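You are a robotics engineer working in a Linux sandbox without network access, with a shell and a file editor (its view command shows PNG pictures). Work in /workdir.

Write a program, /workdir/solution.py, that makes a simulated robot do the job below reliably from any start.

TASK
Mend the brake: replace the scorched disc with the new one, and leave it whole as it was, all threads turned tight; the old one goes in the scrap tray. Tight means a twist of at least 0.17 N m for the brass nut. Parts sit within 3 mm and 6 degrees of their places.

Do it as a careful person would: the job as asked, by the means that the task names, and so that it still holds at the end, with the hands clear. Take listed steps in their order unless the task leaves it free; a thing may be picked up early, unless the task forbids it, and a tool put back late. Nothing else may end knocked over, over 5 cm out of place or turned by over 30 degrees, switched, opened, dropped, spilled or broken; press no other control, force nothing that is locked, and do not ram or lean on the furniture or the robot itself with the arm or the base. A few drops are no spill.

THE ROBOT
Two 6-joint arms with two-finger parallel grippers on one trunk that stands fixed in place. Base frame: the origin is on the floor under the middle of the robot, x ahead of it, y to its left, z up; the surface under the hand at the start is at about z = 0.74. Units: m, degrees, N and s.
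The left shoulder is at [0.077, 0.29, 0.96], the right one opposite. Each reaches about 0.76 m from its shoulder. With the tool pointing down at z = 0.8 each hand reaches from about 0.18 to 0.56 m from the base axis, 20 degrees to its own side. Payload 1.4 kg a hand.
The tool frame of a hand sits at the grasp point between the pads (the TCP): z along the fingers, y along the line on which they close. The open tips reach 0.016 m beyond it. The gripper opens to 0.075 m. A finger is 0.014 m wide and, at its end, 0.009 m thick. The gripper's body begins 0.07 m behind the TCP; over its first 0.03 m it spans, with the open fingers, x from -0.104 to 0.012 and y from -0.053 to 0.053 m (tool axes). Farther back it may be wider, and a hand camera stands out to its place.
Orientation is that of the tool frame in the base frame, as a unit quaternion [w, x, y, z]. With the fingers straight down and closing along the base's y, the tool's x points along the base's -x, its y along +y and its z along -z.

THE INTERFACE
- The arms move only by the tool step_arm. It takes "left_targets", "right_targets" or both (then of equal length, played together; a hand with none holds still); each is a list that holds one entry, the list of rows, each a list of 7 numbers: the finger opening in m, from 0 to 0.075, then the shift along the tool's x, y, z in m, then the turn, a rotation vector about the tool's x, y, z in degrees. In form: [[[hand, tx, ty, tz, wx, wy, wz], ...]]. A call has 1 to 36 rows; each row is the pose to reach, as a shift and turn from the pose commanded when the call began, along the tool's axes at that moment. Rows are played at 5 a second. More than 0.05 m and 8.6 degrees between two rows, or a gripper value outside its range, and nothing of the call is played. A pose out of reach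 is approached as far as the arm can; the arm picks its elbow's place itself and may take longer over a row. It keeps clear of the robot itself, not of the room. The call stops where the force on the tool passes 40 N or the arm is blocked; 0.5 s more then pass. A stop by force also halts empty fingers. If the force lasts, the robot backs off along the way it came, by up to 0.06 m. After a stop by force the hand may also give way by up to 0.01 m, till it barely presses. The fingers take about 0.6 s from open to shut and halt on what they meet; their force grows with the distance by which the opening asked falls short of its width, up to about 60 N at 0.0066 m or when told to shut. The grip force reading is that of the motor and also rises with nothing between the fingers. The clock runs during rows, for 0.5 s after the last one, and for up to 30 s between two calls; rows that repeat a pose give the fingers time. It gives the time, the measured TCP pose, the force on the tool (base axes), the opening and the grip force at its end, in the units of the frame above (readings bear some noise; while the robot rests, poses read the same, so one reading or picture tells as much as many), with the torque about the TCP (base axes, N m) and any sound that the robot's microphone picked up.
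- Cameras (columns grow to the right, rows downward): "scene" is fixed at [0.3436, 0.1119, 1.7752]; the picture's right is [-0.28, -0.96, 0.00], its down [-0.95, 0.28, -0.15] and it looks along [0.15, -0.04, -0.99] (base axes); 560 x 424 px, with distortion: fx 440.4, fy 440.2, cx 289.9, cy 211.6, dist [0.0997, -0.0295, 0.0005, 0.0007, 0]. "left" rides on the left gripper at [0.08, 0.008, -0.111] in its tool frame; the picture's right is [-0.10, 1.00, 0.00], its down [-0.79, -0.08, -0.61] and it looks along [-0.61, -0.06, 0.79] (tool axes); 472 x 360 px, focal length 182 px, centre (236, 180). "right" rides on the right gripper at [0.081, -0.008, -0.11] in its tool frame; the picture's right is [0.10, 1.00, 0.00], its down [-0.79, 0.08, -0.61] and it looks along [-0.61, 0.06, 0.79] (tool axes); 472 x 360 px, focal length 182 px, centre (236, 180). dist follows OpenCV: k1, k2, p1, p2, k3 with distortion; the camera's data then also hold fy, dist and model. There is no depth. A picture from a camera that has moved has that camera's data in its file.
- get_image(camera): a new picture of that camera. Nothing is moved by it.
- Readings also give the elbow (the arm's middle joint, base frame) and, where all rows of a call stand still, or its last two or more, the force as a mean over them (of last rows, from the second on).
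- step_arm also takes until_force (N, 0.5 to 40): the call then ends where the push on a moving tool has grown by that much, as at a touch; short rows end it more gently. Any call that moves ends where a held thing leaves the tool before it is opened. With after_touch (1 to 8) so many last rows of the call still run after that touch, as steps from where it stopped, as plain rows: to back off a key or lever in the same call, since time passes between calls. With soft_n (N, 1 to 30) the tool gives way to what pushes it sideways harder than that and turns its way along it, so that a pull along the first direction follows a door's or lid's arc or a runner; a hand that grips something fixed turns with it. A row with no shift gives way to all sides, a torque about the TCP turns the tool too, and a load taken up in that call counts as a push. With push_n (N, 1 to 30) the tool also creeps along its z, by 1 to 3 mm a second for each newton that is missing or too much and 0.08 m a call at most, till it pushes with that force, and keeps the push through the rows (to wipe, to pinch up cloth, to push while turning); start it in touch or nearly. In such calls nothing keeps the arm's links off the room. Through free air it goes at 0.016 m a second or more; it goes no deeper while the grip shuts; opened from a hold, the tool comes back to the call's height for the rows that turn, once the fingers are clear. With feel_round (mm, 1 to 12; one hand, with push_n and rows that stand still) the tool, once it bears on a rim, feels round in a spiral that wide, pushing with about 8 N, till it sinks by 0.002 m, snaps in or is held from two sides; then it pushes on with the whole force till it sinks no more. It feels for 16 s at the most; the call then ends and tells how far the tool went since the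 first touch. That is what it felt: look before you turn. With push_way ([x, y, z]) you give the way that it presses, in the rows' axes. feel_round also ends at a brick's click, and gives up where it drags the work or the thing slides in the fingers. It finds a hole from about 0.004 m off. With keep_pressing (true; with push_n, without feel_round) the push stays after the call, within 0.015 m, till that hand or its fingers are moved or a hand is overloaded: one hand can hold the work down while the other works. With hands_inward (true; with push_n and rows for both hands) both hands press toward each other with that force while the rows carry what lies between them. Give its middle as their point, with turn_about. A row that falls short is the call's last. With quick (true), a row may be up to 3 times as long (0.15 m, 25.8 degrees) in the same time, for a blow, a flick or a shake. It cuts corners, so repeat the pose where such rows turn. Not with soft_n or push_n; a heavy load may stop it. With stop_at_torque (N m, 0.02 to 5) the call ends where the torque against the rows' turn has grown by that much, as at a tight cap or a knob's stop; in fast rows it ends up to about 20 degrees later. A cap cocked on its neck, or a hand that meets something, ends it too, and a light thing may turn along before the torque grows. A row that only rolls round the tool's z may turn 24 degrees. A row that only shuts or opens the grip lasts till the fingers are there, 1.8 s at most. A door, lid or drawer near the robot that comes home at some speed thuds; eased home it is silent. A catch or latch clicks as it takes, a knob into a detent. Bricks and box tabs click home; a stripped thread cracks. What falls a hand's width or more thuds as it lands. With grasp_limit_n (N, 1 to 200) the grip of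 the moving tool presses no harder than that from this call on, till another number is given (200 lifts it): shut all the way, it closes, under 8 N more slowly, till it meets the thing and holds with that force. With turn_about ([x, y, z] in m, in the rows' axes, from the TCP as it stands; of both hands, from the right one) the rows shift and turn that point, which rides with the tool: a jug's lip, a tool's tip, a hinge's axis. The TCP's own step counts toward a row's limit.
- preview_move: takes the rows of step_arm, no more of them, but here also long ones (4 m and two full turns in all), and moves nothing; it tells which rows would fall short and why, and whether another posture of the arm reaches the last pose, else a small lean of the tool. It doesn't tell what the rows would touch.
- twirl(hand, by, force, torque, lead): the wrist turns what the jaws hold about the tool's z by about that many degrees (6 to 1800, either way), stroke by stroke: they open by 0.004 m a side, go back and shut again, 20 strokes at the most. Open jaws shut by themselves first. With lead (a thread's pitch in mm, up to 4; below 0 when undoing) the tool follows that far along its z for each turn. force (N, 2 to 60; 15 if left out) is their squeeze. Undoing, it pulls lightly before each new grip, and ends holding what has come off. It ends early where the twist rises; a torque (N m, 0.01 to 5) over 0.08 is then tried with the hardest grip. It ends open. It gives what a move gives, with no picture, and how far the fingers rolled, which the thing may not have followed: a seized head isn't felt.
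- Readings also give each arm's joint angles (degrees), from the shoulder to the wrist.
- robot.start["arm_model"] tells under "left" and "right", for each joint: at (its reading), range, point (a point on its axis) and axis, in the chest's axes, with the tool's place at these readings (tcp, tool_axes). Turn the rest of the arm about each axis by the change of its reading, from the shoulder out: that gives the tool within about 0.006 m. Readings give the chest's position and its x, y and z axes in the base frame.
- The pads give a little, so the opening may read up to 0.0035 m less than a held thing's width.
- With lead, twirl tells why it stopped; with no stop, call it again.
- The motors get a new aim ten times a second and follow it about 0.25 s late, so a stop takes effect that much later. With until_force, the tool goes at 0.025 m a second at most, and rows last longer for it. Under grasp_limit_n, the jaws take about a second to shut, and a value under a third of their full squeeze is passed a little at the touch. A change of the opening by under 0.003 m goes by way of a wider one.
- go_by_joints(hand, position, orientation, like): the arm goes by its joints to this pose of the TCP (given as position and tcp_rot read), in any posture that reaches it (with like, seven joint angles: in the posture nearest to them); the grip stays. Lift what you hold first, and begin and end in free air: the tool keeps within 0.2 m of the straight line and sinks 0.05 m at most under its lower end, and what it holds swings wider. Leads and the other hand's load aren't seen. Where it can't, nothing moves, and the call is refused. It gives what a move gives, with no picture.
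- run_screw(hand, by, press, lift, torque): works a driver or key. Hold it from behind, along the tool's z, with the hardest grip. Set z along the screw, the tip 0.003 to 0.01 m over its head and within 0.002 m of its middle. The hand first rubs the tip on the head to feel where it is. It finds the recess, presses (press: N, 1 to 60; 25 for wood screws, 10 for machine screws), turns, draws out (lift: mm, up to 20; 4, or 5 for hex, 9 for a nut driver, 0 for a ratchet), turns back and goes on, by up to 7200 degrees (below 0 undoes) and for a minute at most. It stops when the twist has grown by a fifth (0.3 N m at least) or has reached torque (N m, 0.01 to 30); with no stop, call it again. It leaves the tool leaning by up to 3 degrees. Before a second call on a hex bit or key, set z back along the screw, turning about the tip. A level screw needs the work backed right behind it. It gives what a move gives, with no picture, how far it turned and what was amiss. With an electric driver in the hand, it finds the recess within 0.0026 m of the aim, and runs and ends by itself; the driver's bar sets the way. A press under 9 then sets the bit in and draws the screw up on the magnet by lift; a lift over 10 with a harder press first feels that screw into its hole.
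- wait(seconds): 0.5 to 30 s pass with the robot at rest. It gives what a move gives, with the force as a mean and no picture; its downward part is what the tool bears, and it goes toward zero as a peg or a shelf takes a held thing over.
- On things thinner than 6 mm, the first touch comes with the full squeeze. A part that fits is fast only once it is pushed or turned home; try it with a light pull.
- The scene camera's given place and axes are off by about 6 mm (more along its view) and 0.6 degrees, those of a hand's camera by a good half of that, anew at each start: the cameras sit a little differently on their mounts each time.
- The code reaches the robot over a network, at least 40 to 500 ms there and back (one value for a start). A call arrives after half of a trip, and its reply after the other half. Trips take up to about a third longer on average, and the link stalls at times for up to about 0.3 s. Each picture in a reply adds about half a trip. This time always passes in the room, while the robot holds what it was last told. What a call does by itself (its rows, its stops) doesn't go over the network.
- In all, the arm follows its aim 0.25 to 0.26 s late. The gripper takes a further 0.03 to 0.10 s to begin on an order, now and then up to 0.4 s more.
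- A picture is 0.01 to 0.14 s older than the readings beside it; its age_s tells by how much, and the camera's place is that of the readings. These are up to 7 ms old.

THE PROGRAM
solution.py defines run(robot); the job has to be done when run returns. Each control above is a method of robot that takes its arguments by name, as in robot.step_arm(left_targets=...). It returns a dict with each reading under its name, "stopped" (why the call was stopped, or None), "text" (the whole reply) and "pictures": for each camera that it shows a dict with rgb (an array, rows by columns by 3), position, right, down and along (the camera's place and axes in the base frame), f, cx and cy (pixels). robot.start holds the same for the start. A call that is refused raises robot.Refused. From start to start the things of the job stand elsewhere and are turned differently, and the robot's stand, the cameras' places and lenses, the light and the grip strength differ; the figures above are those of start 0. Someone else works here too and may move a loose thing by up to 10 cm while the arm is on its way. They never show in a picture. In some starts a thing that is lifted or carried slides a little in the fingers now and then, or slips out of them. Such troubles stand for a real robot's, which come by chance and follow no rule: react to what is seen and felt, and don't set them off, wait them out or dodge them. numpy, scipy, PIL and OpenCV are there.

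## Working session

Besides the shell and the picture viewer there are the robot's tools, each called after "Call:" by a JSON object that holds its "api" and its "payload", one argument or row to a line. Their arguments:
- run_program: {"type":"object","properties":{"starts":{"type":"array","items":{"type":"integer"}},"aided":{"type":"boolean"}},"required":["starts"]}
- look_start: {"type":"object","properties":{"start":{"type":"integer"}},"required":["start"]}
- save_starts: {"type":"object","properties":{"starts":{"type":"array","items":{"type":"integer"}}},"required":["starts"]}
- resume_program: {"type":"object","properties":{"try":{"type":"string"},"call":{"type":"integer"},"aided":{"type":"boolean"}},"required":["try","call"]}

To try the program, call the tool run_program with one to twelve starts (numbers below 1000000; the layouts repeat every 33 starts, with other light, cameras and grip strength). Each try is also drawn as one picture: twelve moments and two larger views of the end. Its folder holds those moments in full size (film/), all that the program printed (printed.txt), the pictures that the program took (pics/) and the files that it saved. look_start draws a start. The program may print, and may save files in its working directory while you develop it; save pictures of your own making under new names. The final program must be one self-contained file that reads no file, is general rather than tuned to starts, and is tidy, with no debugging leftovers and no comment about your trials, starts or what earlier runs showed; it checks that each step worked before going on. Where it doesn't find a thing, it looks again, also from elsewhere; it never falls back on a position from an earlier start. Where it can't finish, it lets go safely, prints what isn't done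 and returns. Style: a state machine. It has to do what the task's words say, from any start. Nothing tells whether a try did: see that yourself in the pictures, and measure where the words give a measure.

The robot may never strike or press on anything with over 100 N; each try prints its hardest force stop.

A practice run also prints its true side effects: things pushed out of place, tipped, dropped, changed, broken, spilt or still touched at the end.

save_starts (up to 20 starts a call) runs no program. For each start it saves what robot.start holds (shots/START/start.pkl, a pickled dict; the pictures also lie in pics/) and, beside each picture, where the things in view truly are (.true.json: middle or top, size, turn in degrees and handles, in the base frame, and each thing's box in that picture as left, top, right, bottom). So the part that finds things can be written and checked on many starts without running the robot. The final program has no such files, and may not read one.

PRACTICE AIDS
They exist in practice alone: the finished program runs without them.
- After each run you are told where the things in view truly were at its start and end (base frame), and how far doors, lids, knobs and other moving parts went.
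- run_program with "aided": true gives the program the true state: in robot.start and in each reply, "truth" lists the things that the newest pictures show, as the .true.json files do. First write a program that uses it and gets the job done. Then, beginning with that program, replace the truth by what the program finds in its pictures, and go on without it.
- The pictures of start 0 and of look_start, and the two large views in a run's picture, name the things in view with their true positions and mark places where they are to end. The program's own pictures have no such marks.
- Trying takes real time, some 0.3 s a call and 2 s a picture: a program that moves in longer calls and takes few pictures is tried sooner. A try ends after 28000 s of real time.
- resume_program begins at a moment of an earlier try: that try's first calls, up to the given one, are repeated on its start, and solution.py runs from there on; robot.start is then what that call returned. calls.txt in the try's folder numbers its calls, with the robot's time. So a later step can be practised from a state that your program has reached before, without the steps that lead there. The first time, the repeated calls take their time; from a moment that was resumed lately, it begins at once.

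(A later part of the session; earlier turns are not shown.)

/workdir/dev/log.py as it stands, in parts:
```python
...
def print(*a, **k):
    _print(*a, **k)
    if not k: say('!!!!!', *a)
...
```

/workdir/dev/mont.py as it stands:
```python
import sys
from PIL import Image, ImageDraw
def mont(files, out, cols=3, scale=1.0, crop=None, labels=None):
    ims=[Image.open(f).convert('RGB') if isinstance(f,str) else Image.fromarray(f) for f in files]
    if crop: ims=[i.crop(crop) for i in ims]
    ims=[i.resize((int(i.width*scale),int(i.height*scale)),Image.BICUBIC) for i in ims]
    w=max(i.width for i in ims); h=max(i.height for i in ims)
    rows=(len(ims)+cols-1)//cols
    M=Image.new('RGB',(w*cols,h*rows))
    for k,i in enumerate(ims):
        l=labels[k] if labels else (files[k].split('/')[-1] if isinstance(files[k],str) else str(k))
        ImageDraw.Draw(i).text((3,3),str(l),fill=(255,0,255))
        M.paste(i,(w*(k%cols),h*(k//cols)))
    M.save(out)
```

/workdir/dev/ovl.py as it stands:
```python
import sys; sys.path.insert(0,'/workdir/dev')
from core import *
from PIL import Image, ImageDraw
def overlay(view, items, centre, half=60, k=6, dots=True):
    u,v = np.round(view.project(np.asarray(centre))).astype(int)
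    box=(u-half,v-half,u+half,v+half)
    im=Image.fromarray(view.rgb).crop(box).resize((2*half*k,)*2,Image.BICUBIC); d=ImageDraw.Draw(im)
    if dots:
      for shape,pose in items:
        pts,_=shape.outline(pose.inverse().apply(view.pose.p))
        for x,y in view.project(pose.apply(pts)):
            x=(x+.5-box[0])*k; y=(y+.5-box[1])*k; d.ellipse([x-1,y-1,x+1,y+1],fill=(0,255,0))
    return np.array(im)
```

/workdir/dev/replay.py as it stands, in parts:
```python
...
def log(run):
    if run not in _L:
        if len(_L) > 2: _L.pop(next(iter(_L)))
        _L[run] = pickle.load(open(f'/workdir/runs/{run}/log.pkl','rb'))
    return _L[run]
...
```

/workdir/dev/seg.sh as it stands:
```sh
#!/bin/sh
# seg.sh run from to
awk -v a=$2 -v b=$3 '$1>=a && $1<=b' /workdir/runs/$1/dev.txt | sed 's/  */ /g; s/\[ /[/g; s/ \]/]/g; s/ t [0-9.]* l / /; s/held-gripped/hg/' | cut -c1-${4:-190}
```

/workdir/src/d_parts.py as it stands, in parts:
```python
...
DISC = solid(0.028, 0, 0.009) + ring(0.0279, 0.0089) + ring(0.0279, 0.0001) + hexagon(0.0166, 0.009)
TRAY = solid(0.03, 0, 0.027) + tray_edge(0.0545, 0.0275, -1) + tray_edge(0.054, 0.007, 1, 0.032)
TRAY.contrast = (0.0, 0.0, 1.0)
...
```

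```bash
cd /workdir && dev/seg.sh 013_start7 186 203 170; dev/seg.sh 013_start7 239 266 170
```

```text
186 truth N 544 111 802 y124
186 see brake ok q [0.56] 524.5 100.1 741.2 y0.6 t0.4
186 sits nut q 0.69 rise 3.2 tilt 0.0 count 3.6
187 stroke<undo [557.3 96.8 816.1] y43 [-1.6 0.3 -4. -0.4 0.6 -0.3] F [-4.4, 2.6, 1.2] Mz -0.07 op 0.0224 25.0 
188 stand_round<undo [563.9 107. 821.] y-86 [0.7 -0.4 1. -0.1 0.1 0.1] F [0.9, -0.4, 1.3] Mz 0.06 op 0.0434 0.1 
189 truth N 544 111 802 y-106 | T 528 -162 754 y162
189 see brake ok q [0.55] 524.6 100.1 741.3 y0.5 t0.4
189 sits nut q 0.68 rise 3.4 tilt 0.0 count 4.0
190 stroke<undo [558.2 96.7 818.1] y43 [-0.8 0.3 -2.4 -0.4 0.1 -0.3] F [-2.3, 2.1, 1.0] Mz -0.07 op 0.0227 25.2 
191 stand_round<undo [562.8 106.6 819.5] y-86 [-0.5 -0.7 -1. 0. 0.2 -0.1] F [-2.8, -0.7, 0.9] Mz 0.07 op 0.0435 0.0 
192 truth N 544 111 803 y24
192 see brake ok q [0.54] 524.9 100.1 741.2 y0.3 t0.4
192 sits nut q 0.69 rise 3.8 tilt 0.0 count 4.3
193 stroke<undo [559.3 98.4 819.2] y43 [0. 2.2 -1.6 -0. 0.3 -0.2] F [-2.9, 3.2, 0.1] Mz -0.11 op 0.0227 25.1 
194 stand_round<undo [565.2 107.8 824.] y-86 [1.5 0.7 3.3 -0.1 -0.4 0.2] F [-1.5, -0.3, 0.5] Mz 0.03 op 0.0437 0.1 
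195 truth P 504 110 788 y-89 | N 544 111 803 y153
195 see brake ok q [0.55] 524.6 100.4 741.3 y0.6 t0.3
195 sits nut q 0.67 rise 4.2 tilt 0.0 count 4.7
196 trim<stand_round [560.9 108.9 815.2] y-87 [-2.4 1.3 -5.8 0.2 0.6 -0.1] F [0.6, 0.5, 3.0] Mz 0.04 op 0.0437 0.1 
197 trim<stand_round [561.5 108.7 815.7] y-86 [-1.7 1.1 -5.2 0.1 0.6 -0.1] F [4.6, -1.1, 0.1] Mz -0.03 op 0.0437 0.1 
198 trim<stand_round [559.2 109.2 815.8] y-86 [-4. 1.6 -5.2 0.3 1.1 0.1] F [4.3, -0.7, -0.3] Mz -0.05 op 0.0437 0.0 
198 !!!!! unscrew: the fingers do not come round the nut
199 withdraw<recover [554.3 111.4 816.5] y-86 [-3.7 1.7 -28.1 0.7 1.6 0.] F [-1.6, 0.7, -1.5] Mz -0.02 op 0.0438 0.7 
199 ===== unscrew nut real 943
200 stand_round<undo [552.5 112.9 814.8] y-81 [-10.3 5.4 -6.1 0.7 1.6 0.] F [-3.3, 0.6, -0.1] Mz -0.05 op 0.0437 0.1 
201 see brake ok q [0.53] 524.1 101.0 741.0 y0.2 t0.3
201 sits nut q 0.71 rise 4.5 tilt 0.0 count 4.7
202 trim<stand_round [556.7 110.7 814.9] y-81 [-5.6 2.9 -5.6 0.5 1.2 0.2] F [-7.6, 1.9, 0.7] Mz -0.02 op 0.0437 0.1 
203 trim<stand_round [562.4 108.8 818.7] y-81 [0. 1. -1.8 0.2 0.4 0.1] F [-8.8, 3.1, -0.9] Mz 0.05 op 0.0437 0.1 
239 truth N 433 200 753 y-25
239 see nut ok q [0.86] 452.9 192.5 738.7 y-54.1 t0.1
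239 ===== take_off end plate real 1078
240 take<take_off [521.3 105.3 839.6] y-58 [-0.3 -0.5 2.8 -0.1 -0.2 -0.2] F [-0.7, 0.6, 2.0] Mz 0.06 op 0.0597 0.1 
241 see brake ok q [0.47] 521.9 101.6 740.3 y1.2 t0.2
242 take<take_off [519.7 107.1 820.] y-59 [1. -0.2 3.3 -0. -0.4 -0.1] F [0.3, -0.3, 1.8] Mz 0.06 op 0.0597 0.1 
243 see brake ok q [0.49] 522.1 101.6 740.3 y1.1 t0.1
244 take<take_off [519.5 107.1 806.2] y-59 [0.8 -0.1 1.4 0. -0.2 -0.] F [0.7, 1.1, 1.7] Mz 0.02 op 0.0597 0.0 
245 see brake ok q [0.52] 521.6 101.6 739.9 y1.2 t0.1
246 grip<grip_checked<take [519.2 107.2 805.9] y-59 F [0.3, -1.1, 4.2] Mz -0.05 op 0.0413 53.0 
247 take<take_off [519.8 106.9 816.2] y-59 [0.6 -0.3 -7.7 0.1 0.5 0.1] F [0.0, -0.1, -4.3] Mz 0.01 op 0.0413 53.3 rise 10.3
248 >> step_arm stopped in row 6 (left hand): the held thing left the tool; the commanded pose is now the measured one
248 !!!!! take_off: the left arm was stopped: stopped in row 6 (left hand): the held thing left the tool; the commanded pose is now the measured one
249 grip<let_go<recover [518.9 106.5 850.6] y-59 F [-0.1, -0.7, 0.6] Mz 0.0 op 0.0522 0.2 rise 44.6
250 withdraw<recover [518.8 106.4 850.6] y-59 [-0. -0.1 0. -0. -0. -0.] F [-0.3, -0.2, -0.6] Mz -0.03 op 0.0522 0.0 
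250 ===== search end plate real 1098
251 overviews<search [368.6 154.7 976.5] y-21 [0.7 0.1 -0.3 -0.3 -0. -0.1] F [0.6, 0.7, -2.0] Mz -0.03 op 0.0747 0.2 
252 truth P 499 112 802 y-88
252 discover end plate False q 0.35 522.1 101.6 823.6 y1.2 t0.2
253 overviews<search [336.4 304.4 977.6] y-10 [-3.1 0.4 1.4 0.3 0.3 0.4] F [3.1, -0.6, 0.8] Mz 0.04 op 0.0747 0.1 
254 discover end plate False q 0.40 522.1 101.6 823.6 y1.2 t0.2
255 overviews<search [268. 144.2 974.2] y-36 [-2.4 0.7 -2. 0.6 0.8 0.1] F [-3.3, 2.3, -2.3] Mz -0.03 op 0.0747 0.0 
256 discover end plate False q 0.27 522.1 101.6 823.6 y1.2 t0.2
257 overviews<search [329.7 55.3 975.1] y-51 [1.5 -0.7 -1.9 0.3 -0.1 0.2] F [-2.5, 3.6, -2.1] Mz 0.06 op 0.0747 0.1 
258 discover end plate False q 0.36 522.1 101.6 823.6 y1.2 t0.2
258 !!!!! search: the end plate is not in sight
259 withdraw<recover [330. 54.9 975.5] y-51 [0.2 -0.4 0.4 -0.1 -0.1 -0.] F [-3.8, 3.6, -1.7] Mz 0.02 op 0.0747 0.0 
259 ===== search end plate real 1121
260 overviews<search [368.2 125.6 977.9] y-2 [0.4 0.8 1. -0.1 -0.2 -0.3] F [-1.3, 0.5, -2.2] Mz -0.05 op 0.0747 0.0 
261 discover end plate False q 0.23 522.1 101.6 823.6 y1.2 t0.2
262 overviews<search [339.4 274.7 977.3] y8 [-0.1 0.1 1.1 0. -0.3 -0.] F [3.0, -0.9, 0.9] Mz 0.08 op 0.0747 0.1 
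263 discover end plate True q 0.46 558.9 72.3 740.0 y1.0 t0.0
263 ===== take_off collar real 1132
264 take<take_off [519.6 106.1 829.6] y-59 [1.3 -1.1 0.7 -0. -0.1 0.1] F [-1.0, -0.1, 1.3] Mz 0.0 op 0.0459 0.0 
265 see brake FAILED q [0.18 0.18 0.19] 521.6 101.6 739.9 y1.2 t0.1
265 !!!!! take_off: the brake is not where it was
266 withdraw<recover [519.5 105.7 839.9] y-59 [-0.2 -0.4 -4.7 0.1 0.6 -0.2] F [-1.3, -0.5, -2.2] Mz 0.04 op 0.0459 0.1 
266 ===== search brake real 1139
```

```bash
cd /workdir && sed -i 's/tray_edge(0.054, 0.007, 1, 0.032)/tray_edge(0.054, 0.005, 1, 0.032)/' src/d_parts.py && for n in 6 23 16 14; do echo "--- $n"; grep -o "^[0-9]* .*truth.*B [0-9]* [0-9]* [0-9]* y-[0-9]*\|^[0-9]* ===== [a-z_]*" runs/013_start$n/dev.txt | sed 's/ .*truth.*B \([0-9]* [0-9]*\) [0-9]* y/:\1 /; s/ ===== /#/' | awk '{if ($0 ~ /#/) {printf "%s ", $0} else {split($0,a,":"); if (a[2]!=last) printf "[%s] ", $0; last=a[2]}}' | cut -c1-1500; echo; done; cat > dev/jt.py <<'EOF'
from replay import *
run,a,b=sys.argv[1],int(sys.argv[2]),int(sys.argv[3]); L=log(run)
for i in range(a,b+1):
    n,kw,o=L[i]
    if n=='step_arm': r=kw['left_targets'][0]; print(i,len(r),np.round(np.array(r[-1])*[1e3,1e3,1e3,1e3,1,1,1],1),o['left_joint angles'],np.round(np.array(o['left_position'])*1000))
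EOF
cd dev; python3 jt.py 013_start7 191 204
```

```text
--- 6
[3:505 110 -90] 17#map 25#unscrew 84#unscrew [112:504 114 -75] 145#unscrew 223#take_off 242#take_off 265#scrap 283#fit 357#fit 388#fit [417:505 114 -75] [439:504 114 -75] 439#start 502#put_away 512#start [556:505 114 -75] 571#put_away 579#start 619#put_away 627#start 691#put_away 699#start 766#put_away 774#start 837#put_away 847#search 849#start 914#put_away 922#finish 

--- 23
[3:555 110 -90] 17#map 25#unscrew 102#unscrew [119:554 115 -70] 167#unscrew 263#take_off 283#take_off 303#scrap 326#scrap 361#fit 391#fit 420#fit 447#start 483#run_down [485:553 117 -67] [490:553 117 -66] [522:553 118 -66] [543:553 119 -65] 567#start 578#start 589#start 628#run_down 680#start 707#run_down [709:552 119 -67] [721:552 119 -68] [779:551 119 -68] 796#tighten 808#tighten [812:552 119 -68] 818#tighten 831#tighten 843#tighten 854#tighten 862#tighten 870#tighten 878#tighten 886#tighten 894#tighten 902#finish 

--- 16
[3:555 160 -90] 17#map 25#unscrew 82#unscrew [103:555 165 -67] 153#unscrew 245#take_off 266#put_away 274#take_off 295#scrap 320#scrap 356#fit 360#fit 411#fit 442#fit 469#start 533#put_away 541#start 605#put_away 613#start 637#put_away 646#start 684#run_down 689#run_down 696#run_down 704#run_down 712#run_down 718#run_down 728#run_down 736#finish 

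--- 14
[3:405 160 -90] 17#map 25#unscrew 79#unscrew 138#unscrew 195#take_off 212#put_away 219#put_away 232#take_off 251#scrap 271#fit 296#fit 321#fit 346#start 389#run_down 435#start 494#put_away 502#start 526#run_down 571#start 593#run_down [628:405 160 -92] 639#tighten 648#tighten 659#tighten 668#inspect 670#finish 

191 24 [ 44.  -13.7   1.1   7.6  54.6  -4.5 118.2] [18.2, 67.1, 0.0, 37.2, 70.5, 68.7, -71.2] [551. 116. 816.]
193 22 [   0.   -10.7  -10.5    2.3  -54.7    4.4 -118.3] [24.8, 67.2, 0.0, 37.1, 70.6, 112.9, 61.3] [541. 110. 817.]
194 24 [ 44.  -13.7   1.1   7.6  54.6  -4.5 118.2] [18.0, 66.7, 0.0, 37.0, 70.5, 68.7, -71.1] [553. 118. 820.]
196 3 [44.  -3.2 -4.7 11.   0.8  0.2  0.7] [18.3, 67.1, 0.0, 38.3, 70.1, 68.7, -71.4] [548. 116. 812.]
197 3 [ 44.  -12.1   4.3 -24.7  -2.2  -0.7  -0.1] [18.3, 67.2, 0.0, 37.9, 70.2, 68.6, -71.4] [548. 116. 812.]
198 3 [44.   3.1  1.1 -0.9 -0.4  1.1  0. ] [18.3, 67.0, 0.0, 38.2, 70.5, 68.7, -71.1] [546. 116. 812.]
199 6 [ 44.    1.5 -10.1  -5.8   2.8   1.   -1.2] [18.3, 68.1, 0.0, 35.8, 73.6, 68.9, -71.1] [541. 118. 814.]
200 4 [44.   1.2  9.6 12.  -4.6 -0.9 -3.4] [18.3, 62.8, 0.0, 46.6, 65.1, 69.8, -66.1] [539. 120. 811.]
202 3 [44.   3.3 -5.4 11.8  2.2 -0.3 -0.7] [18.4, 63.9, 0.0, 44.5, 65.6, 69.7, -65.9] [544. 118. 811.]
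203 3 [44.  -3.5  5.3 -3.3 -0.9 -0.4  1.4] [18.4, 64.9, 0.0, 41.8, 66.5, 69.7, -66.0] [549. 116. 815.]
204 21 [   0.    -1.1  -10.6    1.6  -50.6    4.9 -110. ] [24.9, 63.8, 0.0, 44.0, 64.7, 112.2, 55.8] [540. 110. 816.]
```

```bash
cd /workdir && ls && ls dev runs && wc -l src/*.py && cat src/a_head.py src/b_vision.py
```

```text
__pycache__
dev
old
pics
runs
shots
solution.py
src
start0
dev:
base.py
base2.py
build.sh
core.py
e1.py
e10.py
e2.py
e3.py
e4.py
e4b.py
e5.py
e6.py
e7.py
e8.py
e9.py
fit0.py
jt.py
kin.py
lay.py
log.py
mkset.py
mock.py
mont.py
ov.py
ovl.py
plot.py
replay.py
seg.sh
sub.py
t1.py
t2.py
t3.py
t4.py
t5.py
t6.py
t7.py
t_b.py
t_c.py
t_disc.py
t_err.py
t_gain.py
t_gam.py
t_gam2.py
t_mod.py
t_set.py
t_tray.py
t_tray2.py
t_tray3.py
t_tray4.py
t_tray5.py
views.py
x_survey.py

runs:
003_start14
004_start19
004_start20
004_start4
004_start7
005_start14
005_start23
005_start7
006_start14
007_start14
008_start14
009_start14
009_start7
010_start1
010_start10
010_start14
010_start23
010_start5
010_start7
011_start14
012_start13
012_start15
012_start16
012_start17
012_start19
012_start23
012_start24
012_start26
012_start29
012_start31
012_start5
012_start6
013_start14
013_start16
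013_start23
013_start6
013_start7
   94 src/a_head.py
  249 src/b_vision.py
  248 src/c_arm.py
   88 src/d_parts.py
  148 src/e_bench.py
  275 src/f_hand.py
  145 src/g_nuts.py
  181 src/h_job.py
 1428 total
"""Mend the joint brake: swap the scorched disc for the new one and close the brake again.

The hand cameras are the measuring tools. Things are spotted by their colour and measured by fitting
their outlines; the same outlines calibrate the arms. A state machine picks each step from where the
parts are, so a step that goes wrong is cleared up and then taken again.
"""
import itertools
from collections import Counter
from dataclasses import dataclass

import cv2
import numpy as np
from scipy.optimize import least_squares
from scipy.spatial.transform import Rotation

UP = np.array([0.0, 0.0, 1.0])
TABLE = 0.74


class Trouble(Exception):
    """A step that could not be brought to its end."""


def turn(vector):
    """Rotation matrix of a rotation vector in degrees."""
    return Rotation.from_rotvec(np.asarray(vector, float), degrees=True).as_matrix()


def turn_of(matrix):
    """Rotation vector, in degrees, of a rotation matrix."""
    return Rotation.from_matrix(matrix).as_rotvec(degrees=True)


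def heading(degrees):
    return np.array([np.cos(np.radians(degrees)), np.sin(np.radians(degrees)), 0.0])


def bearing(vector):
    return float(np.degrees(np.arctan2(vector[1], vector[0])))


def wrap(degrees, period=360.0):
    return (degrees + period / 2) % period - period / 2


def norm(vector):
    return float(np.linalg.norm(vector))


def apart(a, b):
    """The distance between two points, seen from above."""
    return norm(a[:2] - b[:2])


def at_height(point, z):
    return np.array([point[0], point[1], z])


class Pose:
    """A place p and axes r (as columns)."""

    def __init__(self, p=(0, 0, 0), r=np.eye(3)):
        self.p, self.r = np.array(p, float), np.array(r, float)

    def __matmul__(self, other):
        return Pose(self.p + self.r @ other.p, self.r @ other.r)

    def inverse(self):
        return Pose(-self.r.T @ self.p, self.r.T)

    def apply(self, points):
        return np.asarray(points) @ self.r.T + self.p

    def shifted(self, shift):
        return Pose(self.p + shift, self.r)

    def nudged(self, step, pivot=None):
        """Turned by step[3:] (degrees) about the pivot, then shifted by step[:3]."""
        pivot, r = self.p if pivot is None else pivot, turn(step[3:])
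        return Pose(pivot + r @ (self.p - pivot) + step[:3], r @ self.r)

    def step_to(self, other):
        return np.r_[other.p - self.p, turn_of(other.r @ self.r.T)]

    def yaw(self):
        return bearing(self.r[:, 1]) - 90

    def tilt(self):
        return float(np.degrees(np.arccos(np.clip(self.r[2, 2], -1, 1))))


def standing(point, yaw=0.0, tilt=0.0):
    """The pose of a thing at the point; its top leans back against its yaw by the tilt."""
    return Pose(point, turn(UP * yaw) @ turn([0, -tilt, 0]))


# ---------------------------------------------------------------- seeing

FINGER = np.array([[7, 15.9, -35], [7, 11.7, -25], [7, 7.4, -15], [7, 5.7, -8], [7, 4.3, 0], [7, 2.9, 8],
                   [7, 1.5, 14.3], [7, 0, 14.3], [-5, 0, 14.3], [-12, 0, 7], [-20, 0, -3.2],
                   [-35, 0, -27.3], [-50, 0, -48.2]]) / 1000
OPPONENTS = np.float32([[30, 60, 10], [90, -120, 30], [35, 75, -110]])
CELL = 0.002
GRID = np.stack(np.broadcast_arrays(np.arange(0.18, 0.82, CELL)[:, None], np.arange(-0.46, 0.56, CELL), 0.0), -1)


def picture_pose(picture):
    return Pose(picture["position"], turn(turn_of(np.array([picture[k] for k in ("right", "down", "along")]).T)))


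class Shape:
    """The edges and the upright solid cylinders (x, y, radius, foot, top) of a thing.

    An edge is a point, its tangent, and the side from which it shows (zero if from all).
    The contrast tells how much light, red and yellow count in finding the edges in a picture.
    """

    contrast = (1.0, 1.5, 1.5)

    def __init__(self, points=np.zeros((0, 3)), tangents=np.zeros((0, 3)), sides=0, solids=(), walls=()):
        self.points, self.tangents, self.sides = points, tangents, sides + 0 * points
        self.solids, self.walls = list(solids), list(walls)

    def __add__(self, other):
        return Shape(np.vstack([self.points, other.points]), np.vstack([self.tangents, other.tangents]),
                     np.vstack([self.sides, other.sides]), self.solids + other.solids, self.walls + other.walls)

    def shifted(self, shift):
        step = np.array([shift[0], shift[1], 0, shift[2], shift[2]])
        return Shape(self.points + shift, self.tangents, self.sides, [s + step for s in self.solids],
                     [w + step for w in self.walls])

    def hides(self, points, eye):
        """Which of the points lie behind this thing's solids."""
        ray, hidden = eye - points, np.zeros(len(points), bool)
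        a, rise = (ray[:, :2] ** 2).sum(1) + 1e-12, np.where(np.abs(ray[:, 2]) < 1e-9, 1e-9, ray[:, 2])
        for x, y, radius, foot, top in self.solids:
            out = points[:, :2] - [x, y]
            b = (out * ray[:, :2]).sum(1)
            k = b * b - a * ((out * out).sum(1) - (radius - 3e-4) ** 2)
            root = np.sqrt(np.maximum(k, 0))
            u, v = (foot + 2e-4 - points[:, 2]) / rise, (top - 2e-4 - points[:, 2]) / rise
            enter = np.maximum(np.maximum((-b - root) / a, np.minimum(u, v)), 0)
            leave = np.minimum(np.minimum((-b + root) / a, np.maximum(u, v)), 1)
            hidden |= (k > 0) & (leave > enter)
        return hidden

    def outline(self, eye):
        """The edges seen from the eye, with the walls' silhouettes."""
        showing = ((eye - self.points) * self.sides).sum(1) >= 0
        points, tangents = [self.points[showing]], [self.tangents[showing]]
        for x, y, radius, foot, top in self.walls:
            out, heights = eye - [x, y, eye[2]], np.arange(foot + 0.001, top, 0.0018)[:, None] * UP
            half = np.degrees(np.arccos(min(radius / max(norm(out), 1e-6), 1)))
            for way in (-1, 1):
                points.append([x, y, 0] + radius * heading(bearing(out) + way * half) + heights)
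                tangents.append(UP + 0 * heights)
        points, tangents = np.vstack(points), np.vstack(tangents)
        seen = ~self.hides(points, eye)
        return points[seen], tangents[seen]


def ring(radius, z, gap=0.002):
    angles = np.linspace(0, 2 * np.pi, max(12, int(2 * np.pi * radius / gap)), endpoint=False)
    c, s = np.cos(angles), np.sin(angles)
    return Shape(np.c_[radius * c, radius * s, 0 * c + z], np.c_[-s, c, 0 * c])


def solid(radius, foot, top, wall=False):
    cylinder = np.array([0, 0, radius, foot, top])
    return Shape(solids=[cylinder], walls=[cylinder] if wall else [])


def polyline(corners, gap=0.002):
    shape = Shape()
    for a, b in zip(corners[:-1], corners[1:]):
        count = max(2, int(norm(b - a) / gap))
        shape += Shape(a + (np.arange(count)[:, None] + 0.5) / count * (b - a),
                       np.tile((b - a) / norm(b - a), (count, 1)))
    return shape


def finger_outlines(opening):
    finger = FINGER + [0, opening / 2, 0]
    return finger, finger * [1, -1, 1]


def share_within(plan, known, inner, outer):
    """For each cell of a plan, the share of the known cells in a ring round it that are set."""
    steps = np.arange(-int(outer / CELL), int(outer / CELL) + 1) * CELL
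    distance = np.hypot(steps[:, None], steps)
    kernel = np.float32((distance >= inner) & (distance <= outer))
    total, count = (cv2.filter2D(layer, -1, kernel / kernel.sum()) for layer in (plan * known, known))
    return total / np.maximum(count, 0.45)


class View:
    """A hand camera's picture, with the camera's pose and a gain that evens out dull and crisp cameras."""

    def __init__(self, picture, pose, gain=1.0):
        self.pose, self.focal, self.gain = pose, picture["f"], gain
        self.centre = np.array([picture["cx"], picture["cy"]]) - 0.5
        rgb = picture["rgb"].astype(np.float32) / 255
        self.lab = cv2.cvtColor(rgb, cv2.COLOR_RGB2Lab)
        self.light = cv2.GaussianBlur(rgb ** 2.2 @ OPPONENTS.T, (0, 0), 0.6)
        self.covered = np.zeros(self.lab.shape[:2], np.uint8)

    def project(self, points, camera=None):
        camera = self.pose if camera is None else camera
        local = (points - camera.p) @ camera.r
        return local[..., :2] / np.maximum(local[..., 2:], 1e-3) * self.focal + self.centre

    def slid(self, point, lift, over=0.0):
        """The point, lifted so that what is that far over it stays on its line of sight."""
        ray = point + UP * over - self.pose.p
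        return point + ray * lift / ray[2]

    def cover(self, pixels, margin):
        """Leave out the polygon with these corners."""
        corners = [np.round(pixels).astype(np.int32)]
        cv2.fillPoly(self.covered, corners, 1)
        cv2.polylines(self.covered, corners, True, 1, 2 * margin)

    def cover_gripper(self, mount, opening):
        """Leave out the pixels that the hand's own fingers and body fill."""
        for finger in finger_outlines(opening):
            root = finger[0] + np.array([0, np.sign(finger[0, 1]) * 0.012, -0.02])
            self.cover(self.project(np.vstack([root, finger, [0.007, finger[-1, 1], -0.07]]), mount), 2)
        self.covered[int(self.project(np.array([0.007, 0, -0.056]), mount)[1]) - 2:] = 1

    def cover_thing(self, shape, pose):
        self.cover(cv2.convexHull(np.float32(self.project(pose.apply(shape.points))))[:, 0], 2)

    def paints(self):
        """Masks of the colours on the bench, judged against the blue table and the grey gripper."""
        lab = cv2.GaussianBlur(self.lab, (0, 0), 1.0)
        light, tint = lab[..., 0], lab[..., 1:] / (lab[..., :1] + 16)
        lit = tint[(light > 30) & (self.covered == 0)]
        table = np.median(lit[lit[:, 1] <= np.percentile(lit[:, 1], 25)], 0)
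        contrast = np.clip(norm(table - np.median(tint[-85:-15, 195:275], (0, 1))), 0.055, 0.11)
        red, yellow = np.moveaxis((tint - table) / contrast, -1, 0)
        blue = (np.hypot(red, yellow) < 0.65) & (light > 20)
        busy = np.sqrt((np.square(np.gradient(lab, axis=(0, 1)))).sum((0, 3))) / (light + 16)
        plain = blue & (busy < 0.011 + 2 * np.median(busy[blue]))
        return {"table": plain, "any": ~plain,
                "yellow": (yellow > 2.6) & (red > -0.15 * yellow) & (red < 0.5 * yellow) & (light > 22),
                "green": (yellow > 1.8) & (red < -0.2 * yellow),
                "red": (red > 2.8) & (red > 0.7 * yellow)}

    def from_above(self, z, *masks):
        """The masks laid out on the grid at the height z, and last the cells that this view shows."""
        pixels = np.float32(self.project(GRID + UP * z))
        near = np.linalg.norm(GRID + UP * z - self.pose.p, axis=2) < 3.2 * (self.pose.p[2] - z)
        return [cv2.remap(np.float32(mask), pixels, None, cv2.INTER_LINEAR) * near
                for mask in (*masks, self.covered == 0)]

    def spots(self, paint, radius, height):
        """Places, best first, where a patch of that paint and size stands with bare table round it."""
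        paints, blur = self.paints(), 0.006 + 0.6 * height
        patch, table, known = self.from_above(TABLE + height / 2, paints[paint], paints["table"])
        score = (share_within(patch, known, 0, radius)
                 * share_within(table, known, radius + blur, radius + blur + 0.014))
        places = []
        while score.max() > 0.33 and len(places) < 5:
            distance = np.linalg.norm(GRID - GRID.reshape(-1, 3)[score.argmax()], axis=2)
            peak = (distance < radius + blur) & (score > 0.9 * score.max())
            places.append(at_height(GRID[peak].mean(0), TABLE))
            score[distance < 1.5 * radius + blur] = 0
        return places

    def shows(self, pixels):
        height, width = self.covered.shape
        u, v = np.round(pixels[..., 0]).astype(int), np.round(pixels[..., 1]).astype(int)
        inside = (u > 2) & (u < width - 3) & (v > 2) & (v < height - 3)
        return inside & (self.covered[v.clip(0, height - 1), u.clip(0, width - 1)] == 0)

    def edges(self, pixels, normals, reach, contrast):
        """For each pixel, the offset along its normal of the likeliest edge, and that edge's steepness.

        Edges are found in linear light, where the lens's blur doesn't shift them toward their dark side.
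        """
        along, across = np.arange(-reach - 0.75, reach + 0.76, 0.25), normals[:, ::-1] * [-1, 1]
        profile = 0
        for side in (-0.8, 0, 0.8):
            grid = (pixels[:, None] + along[:, None] * normals[:, None] + side * across[:, None]).astype(np.float32)
            profile = profile + cv2.remap(self.light, grid, None, cv2.INTER_CUBIC, borderMode=cv2.BORDER_REPLICATE)
        slope, along = np.linalg.norm((profile[:, 4:] - profile[:, :-4]) * contrast, axis=2) / 3, along[2:-2]
        a, b, c = slope[:, :-2], slope[:, 1:-1], slope[:, 2:]
        steep = b * self.gain / 2.2 * np.maximum(profile[:, 3:-3, 0] / 300, 0.01) ** (1 / 2.2 - 1)
        score = ((b >= c) & (b > a)) * steep / (steep + 4) * np.exp(-0.5 * (along[1:-1] / (0.8 * reach)) ** 2)
        best = np.arange(len(pixels)), score.argmax(1)
        a, b, c = a[best], b[best], c[best]
        offset = along[1:-1][best[1]] + 0.25 * np.clip(0.5 * (a - c) / np.minimum(a - 2 * b + c, -1e-6), -1, 1)
        return offset, (score[best] > 0) * steep[best]

    def visible(self, shape, camera):
        """A shape's edge points in sight, with their pixels and normals."""
        points, tangents = shape.outline(camera.p)
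        pixels = self.project(points, camera)
        keep = self.shows(pixels)
        points, pixels = points[keep], pixels[keep]
        way = self.project(points + 1e-4 * tangents[keep], camera) - pixels
        return points, pixels, way[:, ::-1] * [1, -1] / (np.linalg.norm(way, axis=1)[:, None] + 1e-12)

    def fit(self, shape, guess, spread, pivot, reaches=(6, 5, 4, 3, 2, 1.5, 1.5)):
        """Fit a shape's pose to the edges; spread is the guess's doubt (mm, then degrees about the pivot).

        Returns the share of its outline that lies on edges, and the pose.
        """
        spread, x, pose = np.array(spread) * [0.001, 0.001, 0.001, 1, 1, 1], np.zeros(6), guess
        tiny = np.r_[1e-5, 1e-5, 1e-5, 0.01, 0.01, 0.01]
        for reach in reaches:
            points, pixels, normals = self.visible(shape, pose.inverse() @ self.pose)
            if len(points) < max(12, 0.15 * len(shape.points)):
                return 0.0, pose
            offset, steepness = self.edges(pixels, normals, reach, shape.contrast)
            strength = steepness ** 2 / (steepness ** 2 + 16)
            moved = [self.project(guess.nudged(x + step, pivot).apply(points)) for step in np.diag(tiny)]
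            slopes = np.stack([((m - pixels) * normals).sum(1) for m in moved], 1) * (spread / tiny)
            step = np.zeros(6)
            for scale in (0.6, 0.35, 0.2, 0.2, 0.2):
                miss = offset - slopes @ step
                weight = strength / (1 + (miss / (scale * reach)) ** 2) / max(0.8, 0.5 * reach) ** 2
                step = np.linalg.solve(slopes.T @ (slopes * weight[:, None]) + np.eye(6),
                                       slopes.T @ (weight * offset) - x / spread)
            x = x + step * spread
            pose = guess.nudged(x, pivot)
        return float(np.mean(strength * np.exp(-0.5 * ((offset - slopes @ step) / 0.5) ** 2))), pose

    def best_fit(self, shape, guesses, spread, lift):
        """The best of the fits from these guesses, each pivoting that far above its foot."""
        return max((self.fit(shape, guess, spread, guess.p + UP * lift) for guess in guesses),
                   key=lambda fit: fit[0], default=(0.0, None))


def fit_camera(picture, mount, opening):
    """The camera's true pose on the hand and its gain, from the fingers' outline in its picture."""
    view, fingers = View(picture, mount), finger_outlines(opening)
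    hand = view.fit(polyline(fingers[0]) + polyline(fingers[1]), Pose(), [2.5] * 3 + [0.25] * 3, mount.p,
                    (9, 8, 6, 5, 4, 3, 2, 1.5))[1]
    mount = hand.inverse() @ mount
    _, pixels, normals = view.visible(polyline(fingers[0][:8]) + polyline(fingers[1][:8]), mount)
    return mount, 22 / np.clip(np.median(view.edges(pixels, normals, 2, (1, 0, 0))[1]), 11, 27)
```

```bash
cd /workdir && cat src/c_arm.py src/d_parts.py
```

```text
# ---------------------------------------------------------------- the arms

FINGERTIP = np.array([0.0, 0.0, 0.016])


def pinch(point, yaw, pitch):
    """The tool pose with the fingers on both sides of the point and their lowest corners level with it.

    They close level and across the yaw, and point down, leaning toward the yaw by the pitch.
    """
    axes, slope = standing(point, yaw, pitch).r @ np.diag([-1.0, 1.0, -1.0]), abs(np.sin(np.radians(pitch)))
    along = min(0.007, 0.0029 / max(slope, 1e-6))
    return Pose(point + UP * along * slope - axes @ (FINGERTIP + [np.sign(pitch) * (0.007 - along), 0, 0]), axes)


class Link:
    """The robot and its newest readings."""

    def __init__(self, robot):
        self.robot, self.readings, self.text = robot, robot.start, ""

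    def call(self, name, **arguments):
        reply = getattr(self.robot, name)(**arguments)
        if "left_position" in reply:
            self.readings, self.text = reply, reply["text"].lower()
        return reply


class Arm:
    """One arm: its kinematics, its calibration, and moves that make up for the joints' friction."""

    JOINTS = [0, 1, 3, 4, 5, 6]
    FRICTION = np.array([0.3, 1.12, 0.85, 0.72, 0.57, 0.53])
    STIFFNESS = np.array([80.0, 80.0, 80.0, 10.0, 10.0, 10.0])
    SLOWNESS = np.array([0, 0, 0, 0.9, 0.9, 0.9])
    PLAY = np.array([0.14, 0.0, 0.0, 0.0, 0.0, 0.0])

    def __init__(self, link, side):
        start, model = link.robot.start, link.robot.start["arm_model"][side]
        chest = Pose(start["chest position"], np.array(start["chest axes"]).T)
        self.link, self.side = link, side
        self.zero = np.array(model["at"])[self.JOINTS]
        self.limits = np.array(model["range"])[self.JOINTS]
        self.points = chest.apply(np.array(model["point"])[self.JOINTS])
        self.axes = np.array(model["axis"])[self.JOINTS] @ chest.r.T
        self.axes /= np.linalg.norm(self.axes, axis=1)[:, None]
        self.home = chest @ Pose(model["tcp"], turn(turn_of(np.array(model["tool_axes"]).T)))
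        self.offsets, self.sag, self.calibrated = np.zeros(6), 0.0, False
        self.play, self.slack = self.PLAY.copy(), np.zeros(6)
        self.opening = 0.075
        self.q = self.read()
        self.command, self.doubt = self.q.copy(), np.full(6, 0.2 ** 2)
        picture = start["pictures"][side]
        mount = self.chain(self.q).inverse() @ picture_pose(picture)
        self.mount, self.gain = fit_camera(picture, mount, self.width())

    def chain(self, q, jacobian=False):
        """The tool's pose at joint angles q, as the motors would read it."""
        r, t, axes, points = np.eye(3), np.zeros(3), [], []
        for axis, point, step in zip(self.axes, self.points, turn(self.axes * (q - self.zero)[:, None])):
            axes.append(r @ axis)
            points.append(r @ point + t)
            t, r = t + r @ (point - step @ point), r @ step
        pose = Pose(t, r) @ self.home
        if not jacobian:
            return pose
        return pose, np.vstack([np.radians(np.cross(axes, pose.p - points)).T, np.transpose(axes)])

    def reading(self, name):
        return np.array(self.link.readings[f"{self.side}_{name}"])

    def width(self):
        return float(self.reading("opening"))

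    def read(self):
        """Joint angles, sharpened by the finer reading of the tool's place."""
        q = self.reading("joint angles")[self.JOINTS]
        pose, jacobian = self.chain(q, True)
        j, miss = jacobian[:3], self.reading("position") - pose.p
        return q + j.T @ np.linalg.solve(j @ j.T + np.eye(3) * 2.5e-5, miss)

    def tool(self):
        """Where the tool truly is."""
        return self.chain(self.q + self.offsets - self.slack * self.play).shifted(-UP * self.sag)

    def azimuth(self, point):
        return bearing(point - self.points[0])

    def radius(self, point):
        return apart(point, self.points[0])

    def look(self):
        picture = self.link.call("get_image", camera=self.side)["pictures"][self.side]
        view = View(picture, self.tool() @ self.mount, self.gain)
        view.cover_gripper(self.mount, self.width())
        return view

    def solve(self, goal, seed):
        """Joint angles that bring the tool truly to the goal, or None."""
        q, goal = seed + self.offsets, goal.shifted(UP * self.sag)
        scale = np.array([1, 1, 1, 0.003, 0.003, 0.003])
        for _ in range(40):
            pose, jacobian = self.chain(q, True)
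            miss, jacobian = pose.step_to(goal) * scale, jacobian * scale[:, None]
            if norm(miss) < 2e-5:
                q = q - self.offsets
                inside = np.all(q > self.limits[:, 0] + 1) and np.all(q < self.limits[:, 1] - 1)
                return q if inside else None
            step = np.linalg.solve(jacobian.T @ jacobian + 1e-9 * np.eye(6), jacobian.T @ miss)
            q += step / max(1.0, np.abs(step).max() / 15)
            q[2] = max(q[2], 20.0)
        return None

    def reaches(self, goal, elbow=40.0):
        """Whether the goal can be had with a bent elbow and room to spare in every joint."""
        q = self.solve(goal, np.array([self.azimuth(goal.p) * self.axes[0][2], 40.0, 70.0, 50.0, 90.0, 0.0]))
        return q is not None and q[2] > elbow and bool(np.all(np.abs(q - self.limits.mean(1))
                                                              < np.ptp(self.limits, axis=1) / 2 - 6))

    def path(self, poses):
        """Joint angles for a run of true poses; those on the way are drawn in if they lie out of reach."""
        run = [self.q]
        for pose in poses:
            backs = [0] if pose is poses[-1] else np.arange(0, 0.04, 0.005)
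            tries = (self.solve(pose.shifted(-back * heading(self.azimuth(pose.p))), run[-1]) for back in backs)
            run.append(next((q for q in tries if q is not None), None))
            if run[-1] is None:
                raise Trouble(f"the {self.side} arm does not reach {np.round(pose.p, 3)}")
        return run[1:]

    def lead(self, run, force=None):
        """Commands for a run of joint angles: each joint is led by its friction, its play and the force wanted."""
        link, slack, commands = self.q - self.slack * self.play, self.slack.copy(), []
        lag = np.clip(self.command - self.q, -self.FRICTION, self.FRICTION)
        for goal in run:
            way = np.where(np.abs(goal - link) > 0.04, np.sign(goal - link), 0.0)
            link = np.where(way != 0, goal, link)
            slack = np.where(way != 0, way, slack)
            lag = np.where(way != 0, way * self.FRICTION, lag)
            commands.append(link + slack * self.play + lag + self.strain(goal, force))
        return list(commands + np.diff(np.array(run + run[-1:]), axis=0) * self.SLOWNESS)

    def strain(self, q, force):
        """How far the joints' aims must lie beyond q for the tool to push with that force."""
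        if force is None:
            return 0.0
        return np.degrees(np.degrees(self.chain(q, True)[1][:3]).T @ force / self.STIFFNESS)

    def send(self, commands, opening, free=True, **options):
        """Play joint commands as rows; returns why the arm was stopped, or None."""
        limit, steps = np.array([0.047, 8.2]) * (2.5 if options.get("quick") else 1), []
        for before, command in zip([self.command] + commands, commands):
            step = self.chain(before).step_to(self.chain(command))
            parts = int(np.ceil(max(norm(step[:3]) / limit[0], norm(step[3:]) / limit[1], 1e-6)))
            steps += [before + (command - before) * k / parts for k in range(1, parts + 1)]
        self.opening, stopped = opening, None
        while steps and not stopped:
            part, steps = steps[:36], steps[36:]
            origin = self.chain(self.command).inverse()
            rows = [[float(v) for v in (opening, *row.p, *turn_of(row.r))]
                    for row in (origin @ self.chain(command) for command in part)]
            stopped = self.link.call("step_arm", **{self.side + "_targets": [rows]}, **options)["stopped"]
            if not stopped and "out of reach" in self.link.text:
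                stopped = "out of reach"
            self.track(part, free and not steps, stopped)
        return stopped

    def track(self, commands, free, stopped):
        """Keep account of the joints' aims and of the side on which their play lies."""
        expected, travel = self.q, np.zeros(6)
        for command in commands:
            step = np.clip(expected, command - self.FRICTION, command + self.FRICTION) - expected
            self.slack = np.clip(self.slack + step / np.maximum(self.play, 0.05), -1, 1)
            travel = np.where(step * travel < 0, 0, travel) + step
            expected = expected + step
        self.q, self.command, self.doubt = self.read(), commands[-1], self.doubt + 0.06 ** 2
        if stopped:
            self.command, self.doubt = self.q.copy(), self.doubt + 0.7 ** 2
        elif free and np.all(np.abs(self.q - expected) < 0.5 * self.FRICTION + 0.35 + 3 * np.sqrt(self.doubt)):
            gain = (np.abs(travel) > 0.8) * self.doubt / (self.doubt + 0.25 ** 2)
            self.doubt = self.doubt * (1 - gain)
            lag = self.command + gain * (self.q - expected) - self.q
            self.command = self.q + np.clip(lag, -1.7 * self.FRICTION, 1.7 * self.FRICTION)
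        elif free:
            self.doubt = self.doubt + 0.3 ** 2

    def facing(self, pose):
        """The yaw of a tool pose, counted so that the wrist never has to pass its stop."""
        return self.azimuth(pose.p) + wrap(pose.yaw() - self.azimuth(pose.p))

    def line(self, start, goal, pace):
        """Poses on the straight way to the goal."""
        swing = UP * (self.facing(goal) - self.facing(start))
        lean = turn_of(turn(-swing) @ goal.r @ start.r.T)
        count = int(np.ceil(max(norm(goal.p - start.p) / pace, np.hypot(norm(swing), norm(lean)) / 7.0, 1e-6)))
        return [Pose(start.p + share * (goal.p - start.p), turn(share * swing) @ turn(share * lean) @ start.r)
                for share in np.arange(1, count + 1) / count]

    def follow(self, poses, opening=None, settle=3, force=None, **options):
        """Go along the poses, one to a row; a new opening is made first. Returns whether a twist stopped it."""
        commands = self.lead(self.path(poses), force)
        first = [] if opening in (None, self.opening) else [self.command]
        options.setdefault("free", force is None)
        stopped = self.send(first + commands + commands[-1:] * settle, opening if first else self.opening, **options)
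        if stopped and not ("stop_at_torque" in options and "torque" in stopped):
            raise Trouble(f"the {self.side} arm was stopped: {stopped}")
        return bool(stopped)

    def move(self, *goals, pace=0.025, **options):
        """Go through the goals on straight lines."""
        poses = [self.tool()]
        for goal in goals:
            poses += self.line(poses[-1], goal, pace)
        return self.follow(poses[1:], **options)

    def trim(self, goal, tolerance, tries=3):
        """Correct small errors in free air, where heights count half; returns the error that is left."""
        for left in range(tries, -1, -1):
            error = norm((self.tool().p - goal.p) * [1, 1, 0.5])
            if error < tolerance or not left:
                return error
            self.move(goal, settle=2)

    def grip(self, opening, force=None):
        """Open or shut the fingers where they are; returns their width."""
        self.send([self.command], opening, free=False, **({} if force is None else {"grasp_limit_n": force}))
        return self.width()

    def calibrate(self, sightings, thing):
        """Fit the joints' offsets to sightings (joints, slack, tool pose in its frame) of one standing thing.

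        Returns that thing's pose and the sightings' mean miss in standard deviations.
        """
        spread = np.r_[0.3, 1.5, 1.5, 5, 4, 5, 0.03, 0.06, 1, 1, 100]
        noise = np.r_[0.0008, 0.0008, 0.0008, 0.25, 0.25, 0.25]
        prior = np.r_[np.zeros(7), self.PLAY[0], thing.p[:2], thing.yaw()]

        def misses(x):
            thing = standing([x[8], x[9], TABLE + x[6]], x[10])
            return np.concatenate([self.chain(q + x[:6] - slack * np.r_[x[7], self.PLAY[1:]]).step_to(thing @ tool)
                                   / noise for q, slack, tool in sightings])

        x = least_squares(lambda x: np.r_[misses(x), (x - prior) / spread], prior, x_scale=spread,
                          loss="soft_l1", f_scale=2).x
        self.offsets, self.sag, self.play[0] = x[:6], x[6], np.clip(x[7], 0.05, 0.3)
        return standing([x[8], x[9], TABLE], x[10]), float(np.abs(misses(x)).mean())


# ---------------------------------------------------------------- the things (heights from each one's underside)

STUDS = [0.039 * heading(120 * k) for k in range(3)]
BOSS_TOP, THREAD_LENGTH, THREAD_PITCH, TRAY_FLOOR, LYING_TILT = 0.057, 0.006, 0.001, 0.004, 71.0


def hexagon(flats, z):
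    return polyline([flats / np.sqrt(3) * heading(30 + 60 * k) + UP * z for k in range(7)], 0.0015)


def tray_edge(half, z, outside, label=0.0):
    """A square with round corners that shows from outside (1) or inside (-1), less the part that a label takes."""
    points = [0.043 * np.sqrt(2) * heading(45 + 90 * k) + (half - 0.043) * heading(90 * k + angle) + UP * z
              for k in range(4) for angle in (0, 30, 60, 90)]
    edge = polyline(points + points[:1])
    keep = np.abs(edge.points[:, :2]).min(1) >= label
    return Shape(edge.points[keep], edge.tangents[keep], outside * np.cross(edge.tangents[keep], UP))


def at_studs(shape):
    return sum((shape.shifted(stud) for stud in STUDS), Shape())


BODY = (solid(0.048, 0, 0.024, True) + solid(0.047, 0.024, 0.03) + ring(0.048, 0, 0.004) + ring(0.047, 0.03, 0.003)
        + at_studs(solid(0.005, 0.03, 0.039, True) + solid(0.003, 0.039, 0.053, True) + ring(0.005, 0.03)
                   + ring(0.003, 0.053)))
PLATE = (solid(0.047, 0, 0.006) + solid(0.02, 0.006, 0.018) + ring(0.047, 0.006, 0.003) + ring(0.047, 0, 0.004)
         + ring(0.02, 0.018, 0.003) + at_studs(ring(0.0029, 0.006)))
NUT = (solid(0.012, 0.014, 0.0258, True) + solid(0.007, 0, 0.014, True) + ring(0.01188, 0.02588, 0.0015)
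       + ring(0.0033, 0.026) + ring(0.00688, 0.00012, 0.0015))
COLLAR = solid(0.013, 0.0002, 0.0098, True) + ring(0.01278, 0.00978, 0.0015) + ring(0.01278, 0.00022, 0.0015)
DISC = solid(0.028, 0, 0.009) + ring(0.0279, 0.0089) + ring(0.0279, 0.0001) + hexagon(0.0166, 0.009)
TRAY = solid(0.03, 0, 0.027) + tray_edge(0.0545, 0.0275, -1) + tray_edge(0.054, 0.005, 1, 0.032)
TRAY.contrast = (0.0, 0.0, 1.0)


@dataclass(eq=False)
class Thing:
    """Something on the bench. Symmetry is the turn after which it looks the same, or 0 if it is round."""

    name: str
    shape: Shape
    paint: str
    radius: float
    height: float
    symmetry: int
    pose: Pose = None
    lying: bool = False
    astray: bool = False

    def resting(self, point=None, turned=0.0):
        """Its pose set straight: a guess for the next fit."""
        point = self.pose.p if point is None else point
        return standing(point, turned + (self.pose.yaw() if self.pose else 0), LYING_TILT * self.lying)

    def turns(self):
        return range(-self.symmetry // 2, self.symmetry // 2, 15) if self.symmetry else [0]


@dataclass(eq=False)
class Part(Thing):
    """A part of the brake, gripped across its width with the fingertips at the height grip_at.

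    Its seat is in the brake's frame; it meets its guide at the height entry over that, and sits at rise.
    While it is in a hand, gripped is its pose there as it was taken, and held its pose there as last seen.
    """

    width: float = 0.0
    grip_at: float = 0.0
    squeeze: float = 0.0
    seat: np.ndarray = None
    entry: float = 0.0
    fitted: bool = True
    rise: float = 0.0
    tight: bool = True
    gripped: Pose = None
    held: Pose = None

    @property
    def opening(self):
        return min(self.width + 0.02, 0.071)

    def tool_for(self, point, yaw):
        """The tool pose, facing that yaw, that has this part standing at the point as it is held."""
        tool = self.held.inverse()
        return standing(point, yaw - tool.yaw()) @ tool
```

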